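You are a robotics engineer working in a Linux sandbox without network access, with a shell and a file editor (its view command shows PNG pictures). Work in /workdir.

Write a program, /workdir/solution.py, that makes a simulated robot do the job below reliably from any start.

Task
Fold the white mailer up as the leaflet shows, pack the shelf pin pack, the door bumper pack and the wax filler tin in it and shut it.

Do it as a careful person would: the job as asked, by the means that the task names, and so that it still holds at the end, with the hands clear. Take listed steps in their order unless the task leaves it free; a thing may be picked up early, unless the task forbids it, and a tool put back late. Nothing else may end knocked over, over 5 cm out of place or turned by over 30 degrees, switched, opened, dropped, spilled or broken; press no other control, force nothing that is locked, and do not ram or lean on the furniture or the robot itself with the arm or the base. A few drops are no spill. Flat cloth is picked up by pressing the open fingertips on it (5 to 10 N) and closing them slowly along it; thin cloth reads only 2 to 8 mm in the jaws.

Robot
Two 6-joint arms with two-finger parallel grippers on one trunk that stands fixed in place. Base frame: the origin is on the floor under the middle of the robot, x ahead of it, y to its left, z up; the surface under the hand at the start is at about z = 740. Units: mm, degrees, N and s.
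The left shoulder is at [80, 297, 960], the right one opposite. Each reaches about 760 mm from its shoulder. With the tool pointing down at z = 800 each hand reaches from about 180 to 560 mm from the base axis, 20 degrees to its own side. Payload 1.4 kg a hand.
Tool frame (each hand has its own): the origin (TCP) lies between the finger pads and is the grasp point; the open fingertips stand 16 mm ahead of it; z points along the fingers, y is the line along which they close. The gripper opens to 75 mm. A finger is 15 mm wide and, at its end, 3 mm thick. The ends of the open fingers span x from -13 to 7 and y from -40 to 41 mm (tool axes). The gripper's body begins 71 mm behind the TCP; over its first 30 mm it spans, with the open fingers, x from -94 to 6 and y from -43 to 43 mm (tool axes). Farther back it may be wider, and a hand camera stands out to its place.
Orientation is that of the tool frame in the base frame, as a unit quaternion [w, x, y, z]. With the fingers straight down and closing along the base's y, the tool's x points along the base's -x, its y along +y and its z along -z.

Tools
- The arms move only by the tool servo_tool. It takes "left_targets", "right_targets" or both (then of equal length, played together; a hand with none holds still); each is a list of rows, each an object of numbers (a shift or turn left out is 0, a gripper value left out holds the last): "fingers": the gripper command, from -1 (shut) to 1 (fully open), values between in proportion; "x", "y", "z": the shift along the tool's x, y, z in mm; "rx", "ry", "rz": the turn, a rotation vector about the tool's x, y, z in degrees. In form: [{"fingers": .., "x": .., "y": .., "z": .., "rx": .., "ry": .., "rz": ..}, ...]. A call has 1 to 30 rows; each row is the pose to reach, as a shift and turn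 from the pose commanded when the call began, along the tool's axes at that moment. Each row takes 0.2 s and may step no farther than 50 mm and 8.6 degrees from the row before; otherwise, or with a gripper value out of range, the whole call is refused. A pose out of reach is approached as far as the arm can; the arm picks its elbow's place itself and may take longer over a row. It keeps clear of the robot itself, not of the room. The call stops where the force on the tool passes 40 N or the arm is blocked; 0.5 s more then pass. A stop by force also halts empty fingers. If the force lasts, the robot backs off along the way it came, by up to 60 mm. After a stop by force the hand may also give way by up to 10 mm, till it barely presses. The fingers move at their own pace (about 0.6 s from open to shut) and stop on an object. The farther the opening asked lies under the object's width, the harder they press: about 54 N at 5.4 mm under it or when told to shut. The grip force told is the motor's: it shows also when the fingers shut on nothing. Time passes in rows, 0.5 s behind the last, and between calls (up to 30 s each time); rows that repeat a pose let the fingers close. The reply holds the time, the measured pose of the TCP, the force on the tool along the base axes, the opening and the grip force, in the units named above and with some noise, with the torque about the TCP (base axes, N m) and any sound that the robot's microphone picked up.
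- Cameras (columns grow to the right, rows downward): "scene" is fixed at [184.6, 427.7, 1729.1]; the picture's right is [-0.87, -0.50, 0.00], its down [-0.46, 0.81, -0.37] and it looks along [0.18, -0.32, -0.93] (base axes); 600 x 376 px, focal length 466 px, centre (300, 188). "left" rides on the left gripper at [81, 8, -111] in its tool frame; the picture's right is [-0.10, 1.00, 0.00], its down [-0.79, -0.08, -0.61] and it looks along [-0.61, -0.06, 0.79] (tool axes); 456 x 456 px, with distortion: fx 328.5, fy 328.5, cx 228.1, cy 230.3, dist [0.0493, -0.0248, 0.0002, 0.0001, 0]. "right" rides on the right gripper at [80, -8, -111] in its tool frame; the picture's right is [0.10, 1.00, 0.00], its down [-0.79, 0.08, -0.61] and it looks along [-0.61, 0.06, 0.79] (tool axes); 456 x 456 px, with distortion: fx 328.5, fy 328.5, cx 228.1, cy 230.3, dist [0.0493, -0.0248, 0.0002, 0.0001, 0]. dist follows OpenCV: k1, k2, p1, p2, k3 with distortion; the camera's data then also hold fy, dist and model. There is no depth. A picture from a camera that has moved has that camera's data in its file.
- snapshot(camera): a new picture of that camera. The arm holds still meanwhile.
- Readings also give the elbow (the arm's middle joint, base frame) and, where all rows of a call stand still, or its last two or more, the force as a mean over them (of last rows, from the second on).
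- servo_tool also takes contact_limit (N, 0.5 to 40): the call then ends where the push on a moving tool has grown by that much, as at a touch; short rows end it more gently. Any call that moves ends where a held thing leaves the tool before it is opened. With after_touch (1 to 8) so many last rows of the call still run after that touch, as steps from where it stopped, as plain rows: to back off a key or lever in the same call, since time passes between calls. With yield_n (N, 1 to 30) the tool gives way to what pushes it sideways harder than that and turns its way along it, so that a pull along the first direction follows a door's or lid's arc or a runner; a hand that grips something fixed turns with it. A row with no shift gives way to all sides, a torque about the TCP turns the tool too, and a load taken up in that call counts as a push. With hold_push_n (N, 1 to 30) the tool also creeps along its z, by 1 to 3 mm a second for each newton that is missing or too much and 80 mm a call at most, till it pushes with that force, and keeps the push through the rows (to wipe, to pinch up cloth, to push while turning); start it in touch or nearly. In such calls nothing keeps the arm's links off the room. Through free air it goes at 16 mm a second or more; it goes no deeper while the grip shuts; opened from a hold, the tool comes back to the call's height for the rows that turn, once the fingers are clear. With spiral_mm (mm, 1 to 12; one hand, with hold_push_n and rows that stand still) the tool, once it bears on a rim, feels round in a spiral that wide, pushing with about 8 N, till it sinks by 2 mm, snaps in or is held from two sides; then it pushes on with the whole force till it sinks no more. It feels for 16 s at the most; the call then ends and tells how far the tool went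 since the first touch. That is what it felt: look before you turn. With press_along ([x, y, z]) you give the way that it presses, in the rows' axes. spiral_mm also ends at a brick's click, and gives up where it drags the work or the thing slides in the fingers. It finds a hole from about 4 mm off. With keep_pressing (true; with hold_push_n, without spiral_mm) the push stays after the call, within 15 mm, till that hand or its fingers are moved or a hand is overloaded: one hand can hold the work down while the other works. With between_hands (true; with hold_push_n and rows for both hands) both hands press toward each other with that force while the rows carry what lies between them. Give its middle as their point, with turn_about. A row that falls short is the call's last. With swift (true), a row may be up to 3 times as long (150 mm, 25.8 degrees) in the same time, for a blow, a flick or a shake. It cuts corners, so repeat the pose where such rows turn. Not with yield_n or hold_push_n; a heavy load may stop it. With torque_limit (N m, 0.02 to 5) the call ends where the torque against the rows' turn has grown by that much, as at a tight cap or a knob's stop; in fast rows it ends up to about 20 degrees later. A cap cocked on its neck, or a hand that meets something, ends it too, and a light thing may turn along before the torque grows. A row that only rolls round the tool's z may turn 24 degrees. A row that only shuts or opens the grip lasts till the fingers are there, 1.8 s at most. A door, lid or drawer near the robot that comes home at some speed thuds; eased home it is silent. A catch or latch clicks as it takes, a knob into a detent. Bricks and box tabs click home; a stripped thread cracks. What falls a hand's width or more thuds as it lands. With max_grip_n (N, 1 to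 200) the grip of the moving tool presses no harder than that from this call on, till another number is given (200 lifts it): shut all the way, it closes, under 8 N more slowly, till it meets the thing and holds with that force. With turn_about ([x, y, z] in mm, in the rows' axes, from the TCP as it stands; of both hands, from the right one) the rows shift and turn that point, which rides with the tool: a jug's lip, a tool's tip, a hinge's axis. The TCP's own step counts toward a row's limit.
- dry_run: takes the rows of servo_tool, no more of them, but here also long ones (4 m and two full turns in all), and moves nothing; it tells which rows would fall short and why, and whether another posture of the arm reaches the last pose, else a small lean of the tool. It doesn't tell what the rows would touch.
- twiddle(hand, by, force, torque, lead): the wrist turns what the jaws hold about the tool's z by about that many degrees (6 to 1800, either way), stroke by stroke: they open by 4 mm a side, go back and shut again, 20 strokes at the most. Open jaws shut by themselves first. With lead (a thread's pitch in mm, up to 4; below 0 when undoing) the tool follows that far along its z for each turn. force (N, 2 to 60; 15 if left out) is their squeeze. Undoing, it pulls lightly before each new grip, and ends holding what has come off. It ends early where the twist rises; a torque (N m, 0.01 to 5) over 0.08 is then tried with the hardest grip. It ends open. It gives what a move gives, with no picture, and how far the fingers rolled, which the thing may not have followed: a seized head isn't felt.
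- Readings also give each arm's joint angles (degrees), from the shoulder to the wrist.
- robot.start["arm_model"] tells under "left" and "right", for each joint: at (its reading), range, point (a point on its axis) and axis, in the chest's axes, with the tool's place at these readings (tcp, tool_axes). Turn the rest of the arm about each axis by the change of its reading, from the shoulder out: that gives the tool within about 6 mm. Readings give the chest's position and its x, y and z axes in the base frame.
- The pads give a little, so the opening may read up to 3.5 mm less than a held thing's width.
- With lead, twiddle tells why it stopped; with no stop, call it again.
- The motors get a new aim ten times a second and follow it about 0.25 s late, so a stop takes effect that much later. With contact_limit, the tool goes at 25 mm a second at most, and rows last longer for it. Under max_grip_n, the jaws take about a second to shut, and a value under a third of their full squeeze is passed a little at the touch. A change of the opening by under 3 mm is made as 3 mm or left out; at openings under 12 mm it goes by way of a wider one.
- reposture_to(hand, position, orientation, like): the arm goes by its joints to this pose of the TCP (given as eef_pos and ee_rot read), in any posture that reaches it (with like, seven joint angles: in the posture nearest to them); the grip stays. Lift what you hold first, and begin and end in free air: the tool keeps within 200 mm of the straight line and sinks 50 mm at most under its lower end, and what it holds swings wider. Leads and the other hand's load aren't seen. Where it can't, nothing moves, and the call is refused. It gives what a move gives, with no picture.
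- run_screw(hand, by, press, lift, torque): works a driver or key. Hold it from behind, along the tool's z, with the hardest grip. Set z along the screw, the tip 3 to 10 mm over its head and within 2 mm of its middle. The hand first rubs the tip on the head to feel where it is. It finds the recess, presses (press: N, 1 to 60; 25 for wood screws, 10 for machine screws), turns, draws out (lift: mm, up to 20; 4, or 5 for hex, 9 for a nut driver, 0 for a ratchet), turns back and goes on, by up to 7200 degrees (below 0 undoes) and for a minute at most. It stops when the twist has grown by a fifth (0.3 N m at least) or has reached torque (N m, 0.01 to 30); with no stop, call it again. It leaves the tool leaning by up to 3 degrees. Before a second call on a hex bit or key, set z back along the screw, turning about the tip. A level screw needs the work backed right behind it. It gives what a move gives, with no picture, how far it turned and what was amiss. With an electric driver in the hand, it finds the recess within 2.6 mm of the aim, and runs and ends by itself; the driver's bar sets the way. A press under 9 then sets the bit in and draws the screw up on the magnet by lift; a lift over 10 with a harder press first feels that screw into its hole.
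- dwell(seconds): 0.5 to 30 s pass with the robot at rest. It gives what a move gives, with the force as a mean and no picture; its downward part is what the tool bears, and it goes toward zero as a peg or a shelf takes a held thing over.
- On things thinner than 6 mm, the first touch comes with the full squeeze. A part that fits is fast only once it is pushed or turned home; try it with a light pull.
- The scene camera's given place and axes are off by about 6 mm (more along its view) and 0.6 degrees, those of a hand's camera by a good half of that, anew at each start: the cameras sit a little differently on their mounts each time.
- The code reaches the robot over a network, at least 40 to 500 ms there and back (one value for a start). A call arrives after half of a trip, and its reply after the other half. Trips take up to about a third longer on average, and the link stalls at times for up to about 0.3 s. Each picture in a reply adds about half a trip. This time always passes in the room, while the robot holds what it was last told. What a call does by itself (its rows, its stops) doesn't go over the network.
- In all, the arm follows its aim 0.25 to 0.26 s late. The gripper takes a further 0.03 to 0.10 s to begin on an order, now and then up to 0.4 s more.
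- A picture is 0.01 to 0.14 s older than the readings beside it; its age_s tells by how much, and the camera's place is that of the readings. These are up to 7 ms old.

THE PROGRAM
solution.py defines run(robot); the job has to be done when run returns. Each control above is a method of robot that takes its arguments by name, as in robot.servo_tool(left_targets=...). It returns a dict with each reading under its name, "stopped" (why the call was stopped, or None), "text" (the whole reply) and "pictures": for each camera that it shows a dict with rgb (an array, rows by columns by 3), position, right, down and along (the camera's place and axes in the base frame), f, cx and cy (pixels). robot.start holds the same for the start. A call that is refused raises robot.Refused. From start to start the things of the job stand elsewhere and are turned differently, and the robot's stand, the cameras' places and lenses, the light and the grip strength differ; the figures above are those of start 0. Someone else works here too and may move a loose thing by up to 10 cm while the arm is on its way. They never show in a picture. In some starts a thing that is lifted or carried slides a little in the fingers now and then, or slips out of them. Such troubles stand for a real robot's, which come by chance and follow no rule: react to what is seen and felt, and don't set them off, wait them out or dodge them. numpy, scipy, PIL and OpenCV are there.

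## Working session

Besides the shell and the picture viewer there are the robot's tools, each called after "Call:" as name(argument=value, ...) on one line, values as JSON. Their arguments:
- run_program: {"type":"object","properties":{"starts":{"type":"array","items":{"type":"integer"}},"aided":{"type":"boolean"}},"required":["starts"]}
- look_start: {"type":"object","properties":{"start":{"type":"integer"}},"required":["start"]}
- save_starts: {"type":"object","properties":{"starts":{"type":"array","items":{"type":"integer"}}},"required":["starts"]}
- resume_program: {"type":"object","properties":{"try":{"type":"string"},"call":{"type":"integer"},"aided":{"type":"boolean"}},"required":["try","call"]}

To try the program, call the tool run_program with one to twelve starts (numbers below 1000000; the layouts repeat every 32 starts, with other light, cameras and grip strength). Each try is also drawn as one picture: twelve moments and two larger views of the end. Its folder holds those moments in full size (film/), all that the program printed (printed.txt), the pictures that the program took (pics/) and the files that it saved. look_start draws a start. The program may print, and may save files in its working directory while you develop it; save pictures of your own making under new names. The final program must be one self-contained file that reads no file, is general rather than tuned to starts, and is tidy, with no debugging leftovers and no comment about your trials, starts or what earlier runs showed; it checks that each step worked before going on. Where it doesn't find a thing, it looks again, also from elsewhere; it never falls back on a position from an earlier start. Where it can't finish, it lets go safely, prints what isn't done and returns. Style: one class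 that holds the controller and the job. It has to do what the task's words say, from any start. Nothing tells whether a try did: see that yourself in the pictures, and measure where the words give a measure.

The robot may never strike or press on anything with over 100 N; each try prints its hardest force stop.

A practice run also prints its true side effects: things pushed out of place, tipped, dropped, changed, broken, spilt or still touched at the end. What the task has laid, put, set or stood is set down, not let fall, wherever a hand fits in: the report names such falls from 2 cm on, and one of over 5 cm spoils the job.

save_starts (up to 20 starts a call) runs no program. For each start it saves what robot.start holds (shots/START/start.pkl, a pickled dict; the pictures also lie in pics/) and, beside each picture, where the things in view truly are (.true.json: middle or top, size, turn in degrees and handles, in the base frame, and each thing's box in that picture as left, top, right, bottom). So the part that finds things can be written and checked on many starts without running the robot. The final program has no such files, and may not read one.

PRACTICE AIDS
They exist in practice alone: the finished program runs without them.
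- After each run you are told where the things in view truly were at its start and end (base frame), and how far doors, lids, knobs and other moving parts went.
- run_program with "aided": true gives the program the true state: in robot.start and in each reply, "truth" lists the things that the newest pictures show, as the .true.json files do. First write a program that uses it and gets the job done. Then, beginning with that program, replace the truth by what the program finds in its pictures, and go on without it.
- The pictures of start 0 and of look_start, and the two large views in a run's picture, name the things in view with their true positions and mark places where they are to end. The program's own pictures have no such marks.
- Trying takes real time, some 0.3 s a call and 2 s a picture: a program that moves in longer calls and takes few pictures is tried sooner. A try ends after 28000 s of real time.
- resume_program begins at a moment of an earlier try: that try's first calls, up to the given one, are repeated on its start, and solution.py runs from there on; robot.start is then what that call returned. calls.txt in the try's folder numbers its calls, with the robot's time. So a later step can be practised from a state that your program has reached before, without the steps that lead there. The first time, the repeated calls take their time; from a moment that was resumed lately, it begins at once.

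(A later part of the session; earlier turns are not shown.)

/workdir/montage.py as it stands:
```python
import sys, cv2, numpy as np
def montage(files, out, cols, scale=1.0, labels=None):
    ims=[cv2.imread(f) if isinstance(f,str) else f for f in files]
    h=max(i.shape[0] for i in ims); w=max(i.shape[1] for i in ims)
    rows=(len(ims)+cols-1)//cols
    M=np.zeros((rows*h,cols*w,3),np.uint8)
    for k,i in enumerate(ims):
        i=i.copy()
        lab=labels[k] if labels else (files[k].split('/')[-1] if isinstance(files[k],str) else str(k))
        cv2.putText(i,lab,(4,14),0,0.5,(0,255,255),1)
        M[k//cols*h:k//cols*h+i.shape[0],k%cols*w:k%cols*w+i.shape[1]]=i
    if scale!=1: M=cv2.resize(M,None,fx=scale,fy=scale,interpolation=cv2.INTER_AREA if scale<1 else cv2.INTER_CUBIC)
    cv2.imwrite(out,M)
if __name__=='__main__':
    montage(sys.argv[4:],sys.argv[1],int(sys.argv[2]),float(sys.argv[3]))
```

```bash
cd /workdir && ls && cat ctl.py && cat ex/e14.py
```

```text
__pycache__
b.sh
chk.py
ctl.py
ex
k.pkl
kin.py
last.sh
lay.py
lib.py
log.py
log.txt
mk.sh
montage.py
pics
runs
shots
solution.py
st.py
start0
t1.py
t2.py
t3.py
t4.py
t5.py
t6.py
t7.py
t8.py
tail.py
v
vis0.py
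BAND=np.array([.38,.9,.7,.5,.28,.42])
TIP=np.array([2.5,0,16])
def tool(p,z,x):
    R=aim(z,x); return pose(R,np.asarray(p,float)-R@TIP)
KP=np.array([80,80,80,10,10,10.])
def jac(h,q,pt=TIP):
    F=fk(h,q,True); s=SIDE[h]; p=ap(F[6],pt)
    ax=[-s*F[0][:3,2],F[1][:3,1],F[2][:3,1],F[3][:3,1],s*F[4][:3,0],-s*F[5][:3,2]]
    return np.array([np.cross(a,p-f[:3,3]) for a,f in zip(ax,F)]).T/1000
class Arm2:
    def __init__(s,robot,off,state=None):
        s.r=robot; s.last=robot.start; s.off={h:np.array(o) for h,o in off.items()}; s.n=0
        s.cmd={h:read(robot.start,h) for h in SIDE}
        s.q={h:s.qnow(h) for h in SIDE}
        s.dir={h:np.zeros(6) for h in SIDE}
        s.pt={h:TIP for h in SIDE}; s.seen={}; s.states={}; s.F={h:np.zeros(3) for h in SIDE}
        if state: s.cmd,s.q,s.dir,s.n,s.F=state
    def qnow(s,h): return ik(h,read(s.last,h))[0]+s.off[h]
    def now(s,h): return fk(h,s.qnow(h))
    def goal(s,h): return fk(h,s.q[h])
    def tick(s):
        s.n+=1; s.states[s.n]=pickle.loads(pickle.dumps((s.cmd,s.q,s.dir,s.n,s.F))); pickle.dump(s.states,open('states.pkl','wb'))
    def send(s,Q,fing={},ff=1.0,F={},**kw):
        C={}
        for h,qs in Q.items():
            C[h]=[]; F0=s.F[h]; F1=np.array(F.get(h,F0),float)
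            for i,q in enumerate(qs):
                s.F[h]=F0+(F1-F0)*min(1,(i+1)/min(3,len(qs)))
                s.dir[h]=np.clip(s.dir[h]+(q-s.q[h])/0.2,-1,1); s.q[h]=q
                qc=q-s.off[h]+BAND*s.dir[h]*ff+np.degrees(jac(h,q,s.pt[h]).T@s.F[h]/KP)
                if (qc<LIM[:,0]+.5).any() or (qc>LIM[:,1]-.5).any(): raise Exception(f'limit {h} {qc}')
                C[h].append(fk(h,qc))
        n=len(C[h])
        for i in range(0,n,30):
            a={}
            for h,P in C.items():
                f=fing.get(h); f=f[i:i+30] if isinstance(f,list) else [f]*30
                rows=[]
                for T,g in zip(P[i:i+30],f):
                    D=inv(s.cmd[h])@T
                    rows.append(dict(zip(['x','y','z','rx','ry','rz'],map(float,np.r_[D[:3,3],vecr(D[:3,:3])]))))
                    if g is not None: rows[-1]['fingers']=float(g)
                a[h+'_targets']=rows
            s.last=s.r.servo_tool(**a,**kw)
            for h,P in C.items(): s.cmd[h]=P[i:i+30][-1]
            odd={k:v for k,v in s.last.items() if 'hand' in k or 'sound' in k or 'heard' in k or 'micro' in k}
            if odd: print('!!',s.n+1,odd)
            if s.last['stopped'] or any('reach' in k for k in odd):
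                print('STOP',s.n+1,s.last['stopped'])
                for h in C: s.cmd[h]=read(s.last,h); s.q[h]=s.qnow(h); s.dir[h]*=0
                s.tick(); raise Exception('stopped')
            s.tick()
        return s.last
    def go(s,goals,fing={},step=30,turn=6,joint=False,**kw):
        goals={h:(g if isinstance(g,list) else [g]) for h,g in goals.items()}
        Q={h:[] for h in goals}; cur={h:s.goal(h) for h in goals}
        for k in range(len(next(iter(goals.values())))):
            n=1
            for h,G in goals.items():
                if ik(h,G[k])[1]<3: raise Exception(f'reach {h} {G[k][:3,3]}')
                if joint:
                    a,b=ik(h,cur[h])[0],ik(h,G[k])[0]; P=[fk(h,a+(b-a)*t/8) for t in range(9)]
                else: P=[lerp(cur[h],G[k],t/8) for t in range(9)]
                for A,B in zip(P[:-1],P[1:]):
                    D=inv(A)@B; n=max(n,int(np.ceil(8*np.linalg.norm(D[:3,3])/step-1e-6)),int(np.ceil(8*np.linalg.norm(vecr(D[:3,:3]))/turn-1e-6)))
            for h,G in goals.items():
                a,b=ik(h,cur[h])[0],ik(h,G[k])[0]
                Q[h]+=[a+(b-a)*(i+1)/n if joint else ik(h,lerp(cur[h],G[k],(i+1)/n))[0] for i in range(n)]; cur[h]=G[k]
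        return s.send(Q,fing,**kw)
    def push(s,h,F,n=3):
        return s.send({h:[s.q[h]]*n},F={h:F})
    def jshow(s,h):
        q=ik(h,read(s.last,h))[0]; J=jac(h,q)
        print('   jerr',np.round(ik(h,s.cmd[h])[0]-q,2).tolist(),'F',s.last[h+'_force'],'M',s.last[h+'_torque'],'q',q.round(1).tolist())
    def tipnow(s,h): return ap(s.now(h),TIP)
    def touch(s,h,T,depth=2.5):
        # T: pose with the tip at the expected surface; returns height error of the surface
        s.go({h:pose(p=[0,0,8])@T},step=15)
        for d in (depth,2*depth,3*depth):
            s.go({h:pose(p=[0,0,-d])@T},step=3); e=s.tipnow(h)[2]-ap(s.goal(h),TIP)[2]
            print('   touch',d,e.round(1),s.last[h+'_force'])
            if e>1.8: break
        return e-d
    def snap(s,cam):
        r=s.r.snapshot(camera=cam); s.tick(); return r
    def show(s,tag,hands=SIDE,B=np.eye(4)):
        for h in hands:
            T=inv(B)@s.now(h);G=inv(B)@s.goal(h)
            print(f'[{s.n}] {tag} {h[0]} t={s.last["time_s"]:.0f} tip',ap(T,TIP),'err',ap(T,TIP)-ap(G,TIP),'F',B[:3,:3].T@s.last[h+'_force'],'gap',s.last[h+'_finger_gap'])
    def look(s,tag,cams=('scene',)):
        o={}
        for cam in cams: o.update(angles(s.snap(cam)))
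        print(f'[{s.n}] {tag}',{k:v for k,v in o.items() if k=='B' or abs(v)>0.5}); return o
OFF18={'left':[-0.88,-0.27,0.64,-0.7,-1.24,5.44],'right':[-0.34,0.2,-0.03,-0.53,-1.49,-3.37]}
def sc(a): return np.sin(np.radians(a)),np.cos(np.radians(a))
def lean(az,tilt):
    s,c=sc(tilt); return np.array([s*sc(az)[1],s*sc(az)[0],-c])

def fv(g): return float(np.clip(g/37.5-1,-1,1))
def truthB(c):
    o=angles(c.last)
    return pose(Rz(o['B'][1]),[o['B'][0][0],o['B'][0][1],740]) if 'B' in o else None
def tr(c,t,h,B):
    T=inv(B)@c.now(h);G=inv(B)@c.goal(h); o=angles(c.last)
    print(f'[{c.n}] {t} {h[0]} tip',ap(T,TIP),'e',ap(T,TIP)-ap(G,TIP),'F',(B[:3,:3].T@c.last[h+'_force']).round(),'g',c.last[h+'_finger_gap'],c.last[h+'_grip_force'],*[f'{k}:{v}' for k,v in o.items() if k!='B' and abs(v)>2 and abs(v-c.seen.get(k,0))>.4],*([o['B'][0],o['B'][1],o['B'][2]] if 'B' in o and o['B']!=c.seen.get('B') else [])); c.seen.update(o)
def run(robot):
    c=Arm2(robot,OFF18,STATE); B=pose(Rz(-91),[462,108,740]); h='left'
    def t(x):
        tr(c,x,h,B); l=c.last['text'].split('\n'); print('    ',[k for k in l if 'ound' in k or 'lick' in k])
    c.snap(h); G=c.goal(h)
    c.push(h,[0,0,-10]); t('p10')
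    c.go({h:[G]*4},{h:-1},max_grip_n=14); t('g14')
    c.go({h:[G]*4},{h:-1},max_grip_n=7); t('g7'); c.snap(h)
    c.push(h,[0,0,0]); c.go({h:[G]*4},{h:-1},max_grip_n=30); t('g30')
    c.go({h:[G]*3},{h:fv(16)}); t('o16'); c.go({h:[G]*3},{h:fv(30)}); t('o30'); c.snap(h)
```

```bash
cd /workdir && cat lib.py && cat b.sh last.sh && cat ex/e13.py
```

```text
import numpy as np, cv2, time, pickle
from scipy.spatial.transform import Rotation as Rot
np.set_printoptions(precision=1,suppress=True,linewidth=200)
def rotv(v): return Rot.from_rotvec(np.radians(np.asarray(v,float))).as_matrix()
def vecr(R): return np.degrees(Rot.from_matrix(R).as_rotvec())
def Rz(a): return rotv([0,0,a])
def Ry(a): return rotv([0,a,0])
def Rx(a): return rotv([a,0,0])
def unit(v):
    v=np.asarray(v,float); return v/np.linalg.norm(v)
def pose(R=np.eye(3),p=(0,0,0)):
    T=np.eye(4);T[:3,:3]=R;T[:3,3]=p;return T
def inv(T): return pose(T[:3,:3].T,-T[:3,:3].T@T[:3,3])
def ap(T,p): return np.asarray(p,float)@T[:3,:3].T+T[:3,3]
def quatR(q): return Rot.from_quat([q[1],q[2],q[3],q[0]]).as_matrix()
def Rquat(R):
    q=Rot.from_matrix(R).as_quat(); return [float(q[3]),float(q[0]),float(q[1]),float(q[2])]
DOWN=np.diag([-1.,1,-1])
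def aim(z,x):
    z=unit(z); x=np.asarray(x,float); x=unit(x-z*(x@z)); return np.c_[x,np.cross(z,x),z]
def lerp(A,B,t):
    return pose(A[:3,:3]@rotv(t*vecr(A[:3,:3].T@B[:3,:3])),A[:3,3]*(1-t)+B[:3,3]*t)
SIDE={'left':1,'right':-1}
LIM=np.array([[-148,173],[-88,118],[2,175],[-88,88],[2,178],[-118,118]],float)
def ik(h,T):
    """joint angles (6), reach slack mm"""
    s=SIDE[h]; R=T[:3,:3]
    W=T[:3,3]-R@[44,0,166.3]-[60,300*s,960]
    az=np.degrees(np.arctan2(W[1],W[0])); L=Rz(-az)@R; r=np.hypot(W[0],W[1])-20
    z=L[:,2]
    yaw=np.degrees(np.arcsin(np.clip(z[1],-1,1))); th=np.degrees(np.arctan2(-z[0],-z[2]))
    M=(Ry(th)@Rx(yaw)).T@L@DOWN
    roll=np.degrees(np.arctan2(M[1,0],M[0,0]))
    a=r+74*np.sin(np.radians(th)); b=W[2]+74*np.cos(np.radians(th)); D=np.hypot(a,b)
    l1,l2=264,np.hypot(245,60)
    c=np.clip((l1*l1+D*D-l2*l2)/(2*l1*D),-1,1); e=np.clip((D*D-l1*l1-l2*l2)/(2*l1*l2),-1,1)
    q2=np.degrees(np.arctan2(a,b)-np.arccos(c)); q4=np.degrees(np.arccos(e)+np.arctan2(60,245))
    q5=th-q2-q4+180
    return np.array([-s*az,q2,q4,q5,90+s*yaw,s*roll]), l1+l2-D
def margin(h,T):
    q,sl=ik(h,T); return min((q-LIM[:,0]).min(),(LIM[:,1]-q).min(),sl/2)
def fk(h,q,frames=False):
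    s=SIDE[h]
    A=pose(Rz(-s*q[0]),[60,300*s,960]); B=A@pose(Ry(q[1]),[20,0,0]); C=B@pose(Ry(q[2]-90),[0,0,264])
    D=C@pose(Ry(q[3]-90),[245,0,60]); E=D@pose(Rx(s*(q[4]-90)),[0,0,-74]); F=E@pose(Rz(s*q[5])@DOWN)
    G=F@pose(p=[44,0,166.3])
    return [A,B,C,D,E,F,G] if frames else G
def q6(r,h): 
    q=r[h+'_joint angles']; return np.array([q[0],q[1],q[3],q[4],q[5],q[6]])
def read(r,h): return pose(quatR(r[h+'_ee_rot']),r[h+'_eef_pos'])
class Ctl:
    def __init__(s,robot):
        s.r=robot; s.last=robot.start
        s.cmd={h:read(robot.start,h) for h in SIDE}
        s.n=0
    def T(s,h): return read(s.last,h)
    def rows(s,h,Ts,fs):
        out=[]
        for T,f in zip(Ts,fs):
            D=inv(s.cmd[h])@T; v=vecr(D[:3,:3])
            d=dict(zip(['x','y','z','rx','ry','rz'],map(float,np.r_[D[:3,3],v])))
            if f is not None: d['fingers']=float(f)
            out.append(d)
        return out
    def play(s,paths,fing={},**kw):
        n=len(next(iter(paths.values())))
        for i in range(0,n,30):
            a={}
            for h,P in paths.items():
                f=fing.get(h); f=f[i:i+30] if isinstance(f,list) else [f]*30
                a[h+'_targets']=s.rows(h,P[i:i+30],f)
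            s.last=s.r.servo_tool(**a,**kw); s.n+=1
            for h,P in paths.items(): s.cmd[h]=P[i:i+30][-1]
            if s.last['stopped']:
                print('STOP',s.n,s.last['stopped'])
                for h in paths: s.cmd[h]=s.T(h)
                break
        return s.last
    def go(s,goals,fing={},step=40,turn=8,**kw):
        """goals: hand -> pose or list of poses (equal length)"""
        goals={h:(g if isinstance(g,list) else [g]) for h,g in goals.items()}
        paths={h:[] for h in goals}; cur=dict(s.cmd)
        for k in range(len(next(iter(goals.values())))):
            n=1
            for h,G in goals.items():
                D=inv(cur[h])@G[k]
                n=max(n,int(np.ceil(np.linalg.norm(D[:3,3])/step)),int(np.ceil(np.linalg.norm(vecr(D[:3,:3]))/turn)))
            for h,G in goals.items():
                paths[h]+=[lerp(cur[h],G[k],(i+1)/n) for i in range(n)]; cur[h]=G[k]
        return s.play(paths,fing,**kw)
    def show(s,tag,hands=SIDE):
        for h in hands:
            T=s.T(h);C=s.cmd[h]
            print(f'[{s.n}] {tag} {h[0]} t={s.last["time_s"]:.1f} p',T[:3,3],'err',T[:3,3]-C[:3,3],vecr(T[:3,:3]@C[:3,:3].T),'F',s.last[h+'_force'],'gap',s.last[h+'_finger_gap'],s.last[h+'_grip_force'])
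    def snap(s,cam):
        r=s.r.snapshot(camera=cam); s.n+=1; return r
def angles(r):
    o={}
    for t in r.get('truth',[]):
        n=t['name']
        if 'now' in t: o[''.join(w[0] for w in n.split()[2:])]=t['now']
        if n=='white mailer': o['B']=(t['centre'],t['yaw'],t['tilt'])
    return o
#!/bin/bash
# b.sh start exp [try call]: build and check
cd /workdir
if [ -n "$3" ]; then python3 -c "
import pickle,glob
s=pickle.load(open(glob.glob('runs/$3*/states.pkl')[0],'rb'))[$4]
print('STATE=pickle.loads(%r)'%pickle.dumps(s))" > st.py; else echo STATE=None > st.py; fi
./mk.sh lib.py log.py st.py ctl.py ex/$2.py; python3 chk.py $1 2>&1 | tail -4; cat tail.py >> solution.py
#!/bin/bash
# usage: last.sh [cols] [scale] [glob]
cd /workdir; d=$(ls -d runs/* | sort | tail -1); echo $d; cut -c1-260 $d/log.txt
rm -f v/a.png; f=$(ls $d/pics/${3:-*}.png | grep -v '/000_'); [ -n "$f" ] && python3 montage.py v/a.png ${1:-5} ${2:-0.7} $f
def run(robot):
    c=Arm2(robot,OFF18,STATE); B=pose(Rz(-91),[462,107,740]); h='left'; Z=np.array([0,0,1.])
    def ear(a,z=38,r=26):
        s,k=sc(a); return B@pose(Rx(5),[0,-61.5,1.5])@tool([-90-r*k,r*s,z],[0,0,-1],[k,-s,0])
    c.go({h:ear(0,85)},{h:fv(30)},joint=True,max_grip_n=30); c.go({h:ear(0)},step=10); c.go({h:[ear(0)]*4},{h:-1}); tr(c,'grip',h,B); c.snap(h)
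    for top in (100,130,155):
        c.go({h:[ear(a) for a in range(10 if top==100 else 70,top+1,5)]+[ear(top)]},{h:-1}); tr(c,top,h,B)
        back={100:65,130:85,155:95}[top]
        c.go({h:[ear(a) for a in range(top,back-1,-5)]+[ear(back)]*3},{h:[-1]*2+[fv(10)]*2+[fv(28)]*30}); tr(c,'rest',h,B)
    c.go({h:ear(95,90)}); c.snap(h); tr(c,'rest',h,B)
    def fin(u,z,t,g=0,y=-4):
        s,k=sc(t); return B@tool([-93.2-u-k*g/2,y,1.5+z-s*g/2],[s,.45,-k],[0,-1,0])
    def chain(a1,psi,d):
        e=lambda a: np.array(sc(a)[::-1]); return 65*e(a1)+6.8*e(a1+psi/2)+d*e(a1+psi)
    c.go({h:[fin(60,100,20),fin(150,60,50),fin(140,38,60)]},{h:fv(30)}); c.go({h:fin(*chain(0,26,38),60)},step=6); c.snap(h)
    c.go({h:[fin(*chain(0,26,38),60)]*4},{h:-1}); tr(c,'grip',h,B)
    c.go({h:[fin(*chain(a,np.interp(a,[0,90],[30,20]),38),90-a-np.interp(a,[0,90],[30,20])) for a in range(0,46,5)]},step=10); tr(c,45,h,B); c.snap(h)
    c.go({h:[fin(*chain(a,np.interp(a,[0,90],[30,20]),38),90-a-np.interp(a,[0,90],[30,20])) for a in range(50,96,5)]},step=10); tr(c,95,h,B); c.snap(h)
    c.go({h:[fin(*chain(a,20,38),70-a) for a in range(90,49,-10)]},step=10); c.go({h:[c.goal(h)]*2},{h:fv(50)}); c.go({h:fin(*chain(50,20,85),20)}); tr(c,'rest',h,B)
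    def seq(K,n=6):
        K=np.array(K,float); t=np.arange(1,n*(len(K)-1)+1)/n
        V=np.array([np.interp(t,np.arange(len(K)),K[:,i]) for i in range(4)]).T
        c.go({h:[fin(u,z,t,g) for u,z,t,g in V]},{h:[fv(g) for g in V[:,3]]},step=49,turn=8)
    c.go({h:[fin(110,125,45,58),fin(100,68,52,58)]},{h:fv(58)}); c.snap(h)
    K=[(100,68,52,58),(62,88,52,58),(25,104,50,58),(-5,104,48,58),(-30,93,45,58),(-45,70,22,52),(-42,50,8,44),(-32,36,2,34),(-20,27,0,22),(-9,24,0,8)]
    for i in range(len(K)-1):
        seq(K[i:i+2]); tr(c,K[i+1],h,B)
        if i in(3,5): c.snap(h)
    c.snap(h); c.go({h:[fin(*K[-1])]*4},{h:-1}); tr(c,'shut',h,B)
    c.go({h:[fin(-20,24,0,33)]*2},{h:fv(33)}); c.go({h:fin(-20,110,0,33)}); tr(c,'rest',h,B); c.look('end',[h])
```

Call:
resume_program(try="019_start18", call=135, aided=true)

```text
start 18: the program ran to its end; ended at 337 s after 10 calls; force stops 0; side effects: wj mailer is still touched; wj mailer left inner is still touched; picture: runs/020_start18/film.png
truly, at the start (base frame, mm): white mailer middle [444.0, 116.0, 741.0], turned -90.0 degrees; shelf pin pack middle [561.0, -162.0, 749.0], turned 156.0 degrees; white mailer inside top [448.0, 116.0, 743.0], turned -90.0 degrees; door bumper pack middle [611.0, -77.0, 748.0], turned -87.0 degrees; wax filler tin middle [370.0, -177.0, 749.0], turned -148.0 degrees; white mailer front wall middle [351.0, 116.0, 741.0], turned to 0.0 degrees (shut 90.0, open 0.0); white mailer left front ear middle [352.0, 234.0, 741.0], turned to -0.0 degrees (shut 90.0, open 0.0); white mailer right front ear middle [351.0, -1.0, 741.0], turned to -0.0 degrees (shut 90.0, open 0.0); white mailer right inner wall middle [443.0, -81.0, 741.0], turned to 0.0 degrees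 (shut 90.0, open 0.0); white mailer right wall top middle [443.0, -46.0, 741.0], turned to 0.0 degrees (shut 90.0, open 0.0); white mailer right outer wall middle [444.0, -10.0, 741.0], turned to 0.0 degrees (shut 90.0, open 0.0); white mailer left outer wall middle [445.0, 242.0, 741.0], turned to 0.0 degrees (shut 90.0, open 0.0); white mailer left wall top middle [445.0, 278.0, 741.0], turned to 0.0 degrees (shut 90.0, open 0.0); black liner middle [500.0, -235.0, 747.0], turned 0.0 degrees; white mailer left inner wall middle [446.0, 313.0, 741.0], turned to 0.0 degrees (shut 90.0, open 0.0); white mailer back wall middle [539.0, 115.0, 741.0], turned to -0.0 degrees (shut 90.0, open 0.0)
truly, at the end (base frame, mm): white mailer middle [462.0, 108.0, 741.0], turned -91.0 degrees; white mailer inside top [466.0, 108.0, 743.0], turned -91.0 degrees; wax filler tin middle [370.0, -177.0, 749.0], turned -148.0 degrees; white mailer left inner wall middle [464.0, 187.0, 780.0], turned to 112.9 degrees (shut 90.0, open 0.0); white mailer left outer wall middle [465.0, 202.0, 774.0], turned to 89.5 degrees (shut 90.0, open 0.0); white mailer left wall top middle [465.0, 199.0, 809.0], turned to 50.2 degrees (shut 90.0, open 0.0); white mailer left front ear middle [426.0, 199.0, 776.0], turned to 89.5 degrees (shut 90.0, open 0.0); white mailer back wall middle [557.0, 106.0, 741.0], turned to -0.0 degrees (shut 90.0, open 0.0); white mailer right outer wall middle [459.0, -18.0, 742.0], turned to 0.6 degrees (shut 90.0, open 0.0); white mailer right back ear middle [552.0, -12.0, 742.0], turned to 1.3 degrees (shut 90.0, open 0.0); white mailer front wall middle [397.0, 110.0, 773.0], turned to 82.3 degrees (shut 90.0, open 0.0); white mailer left back ear middle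 [558.0, 223.0, 742.0], turned to 0.2 degrees (shut 90.0, open 0.0); white mailer right wall top middle [458.0, -54.0, 742.0], turned to -0.0 degrees (shut 90.0, open 0.0); white mailer right front ear middle [382.0, -5.0, 771.0], turned to -25.1 degrees (shut 90.0, open 0.0); white mailer lid middle [649.0, 103.0, 742.0], turned to 0.0 degrees (shut 90.0, open 0.0); white mailer right inner wall middle [457.0, -89.0, 743.0], turned to 0.0 degrees (shut 90.0, open 0.0)
truly, parts that move: white mailer front wall turns from 90 (shut) to 0 (open) degrees: 0 at the start, 0 to 85.8 on the way, 82.3 at the end; white mailer left front ear turns from 90 (shut) to 0 (open) degrees: -0 at the start, -0.1 to 153.6 on the way, 89.5 at the end; white mailer right front ear turns from 90 (shut) to 0 (open) degrees: -0 at the start, -25.2 to -0 on the way, -25.1 at the end; white mailer right inner wall turns from 90 (shut) to 0 (open) degrees: 0 at the start, 0 to 0 on the way, 0 at the end; white mailer right wall top turns from 90 (shut) to 0 (open) degrees: 0 at the start, 0 to 0 on the way, -0 at the end; white mailer right outer wall turns from 90 (shut) to 0 (open) degrees: 0 at the start, 0 to 0.7 on the way, 0.6 at the end; white mailer left outer wall turns from 90 (shut) to 0 (open) degrees: 0 at the start, 0 to 93.5 on the way, 89.5 at the end; white mailer left wall top turns from 90 (shut) to 0 (open) degrees: 0 at the start, 0 to 59.7 on the way, 50.2 at the end
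```

```bash
cd /workdir && ./last.sh 3 1.0
```

```text
runs/020_start18
[137] p10 l tip [-89.2  -0.3  35.3] e [-2.   3.7  9.8] F [ 0. -3. 19.] g 8.1 29.7 lwt:57.0 liw:122.4 low:90.4 lfe:90.0 fw:81.8 rfe:-25.1 [462.0, 108.0, 741.0] -91.0 0
     []
[138] g14 l tip [-89.1  -0.3  35.1] e [-1.9  3.7  9.6] F [-1. -4. 19.] g 8.5 17.3 lwt:58.7 liw:120.8
     []
[139] g7 l tip [-89.5  -0.3  23.9] e [-2.3  3.6 -1.6] F [ 0.  1. 10.] g 8.9 7.7 liw:120.2 lwt:59.3
     []
[142] g30 l tip [-88.4   0.8  24.9] e [-1.2  4.8 -0.6] F [-1. -2.  3.] g 8.5 29.6 lwt:59.7
     []
[143] o16 l tip [-86.7   0.4  24.6] e [ 0.5  4.4 -0.9] F [-0.  1.  1.] g 16.6 0.8 liw:117.4 low:90.0 lwt:54.2
     []
[144] o30 l tip [-86.6   0.3  24.6] e [ 0.6  4.2 -0.9] F [ 1. -0.  1.] g 29.6 0.2 liw:112.9 low:89.5 lwt:50.2
     []
```

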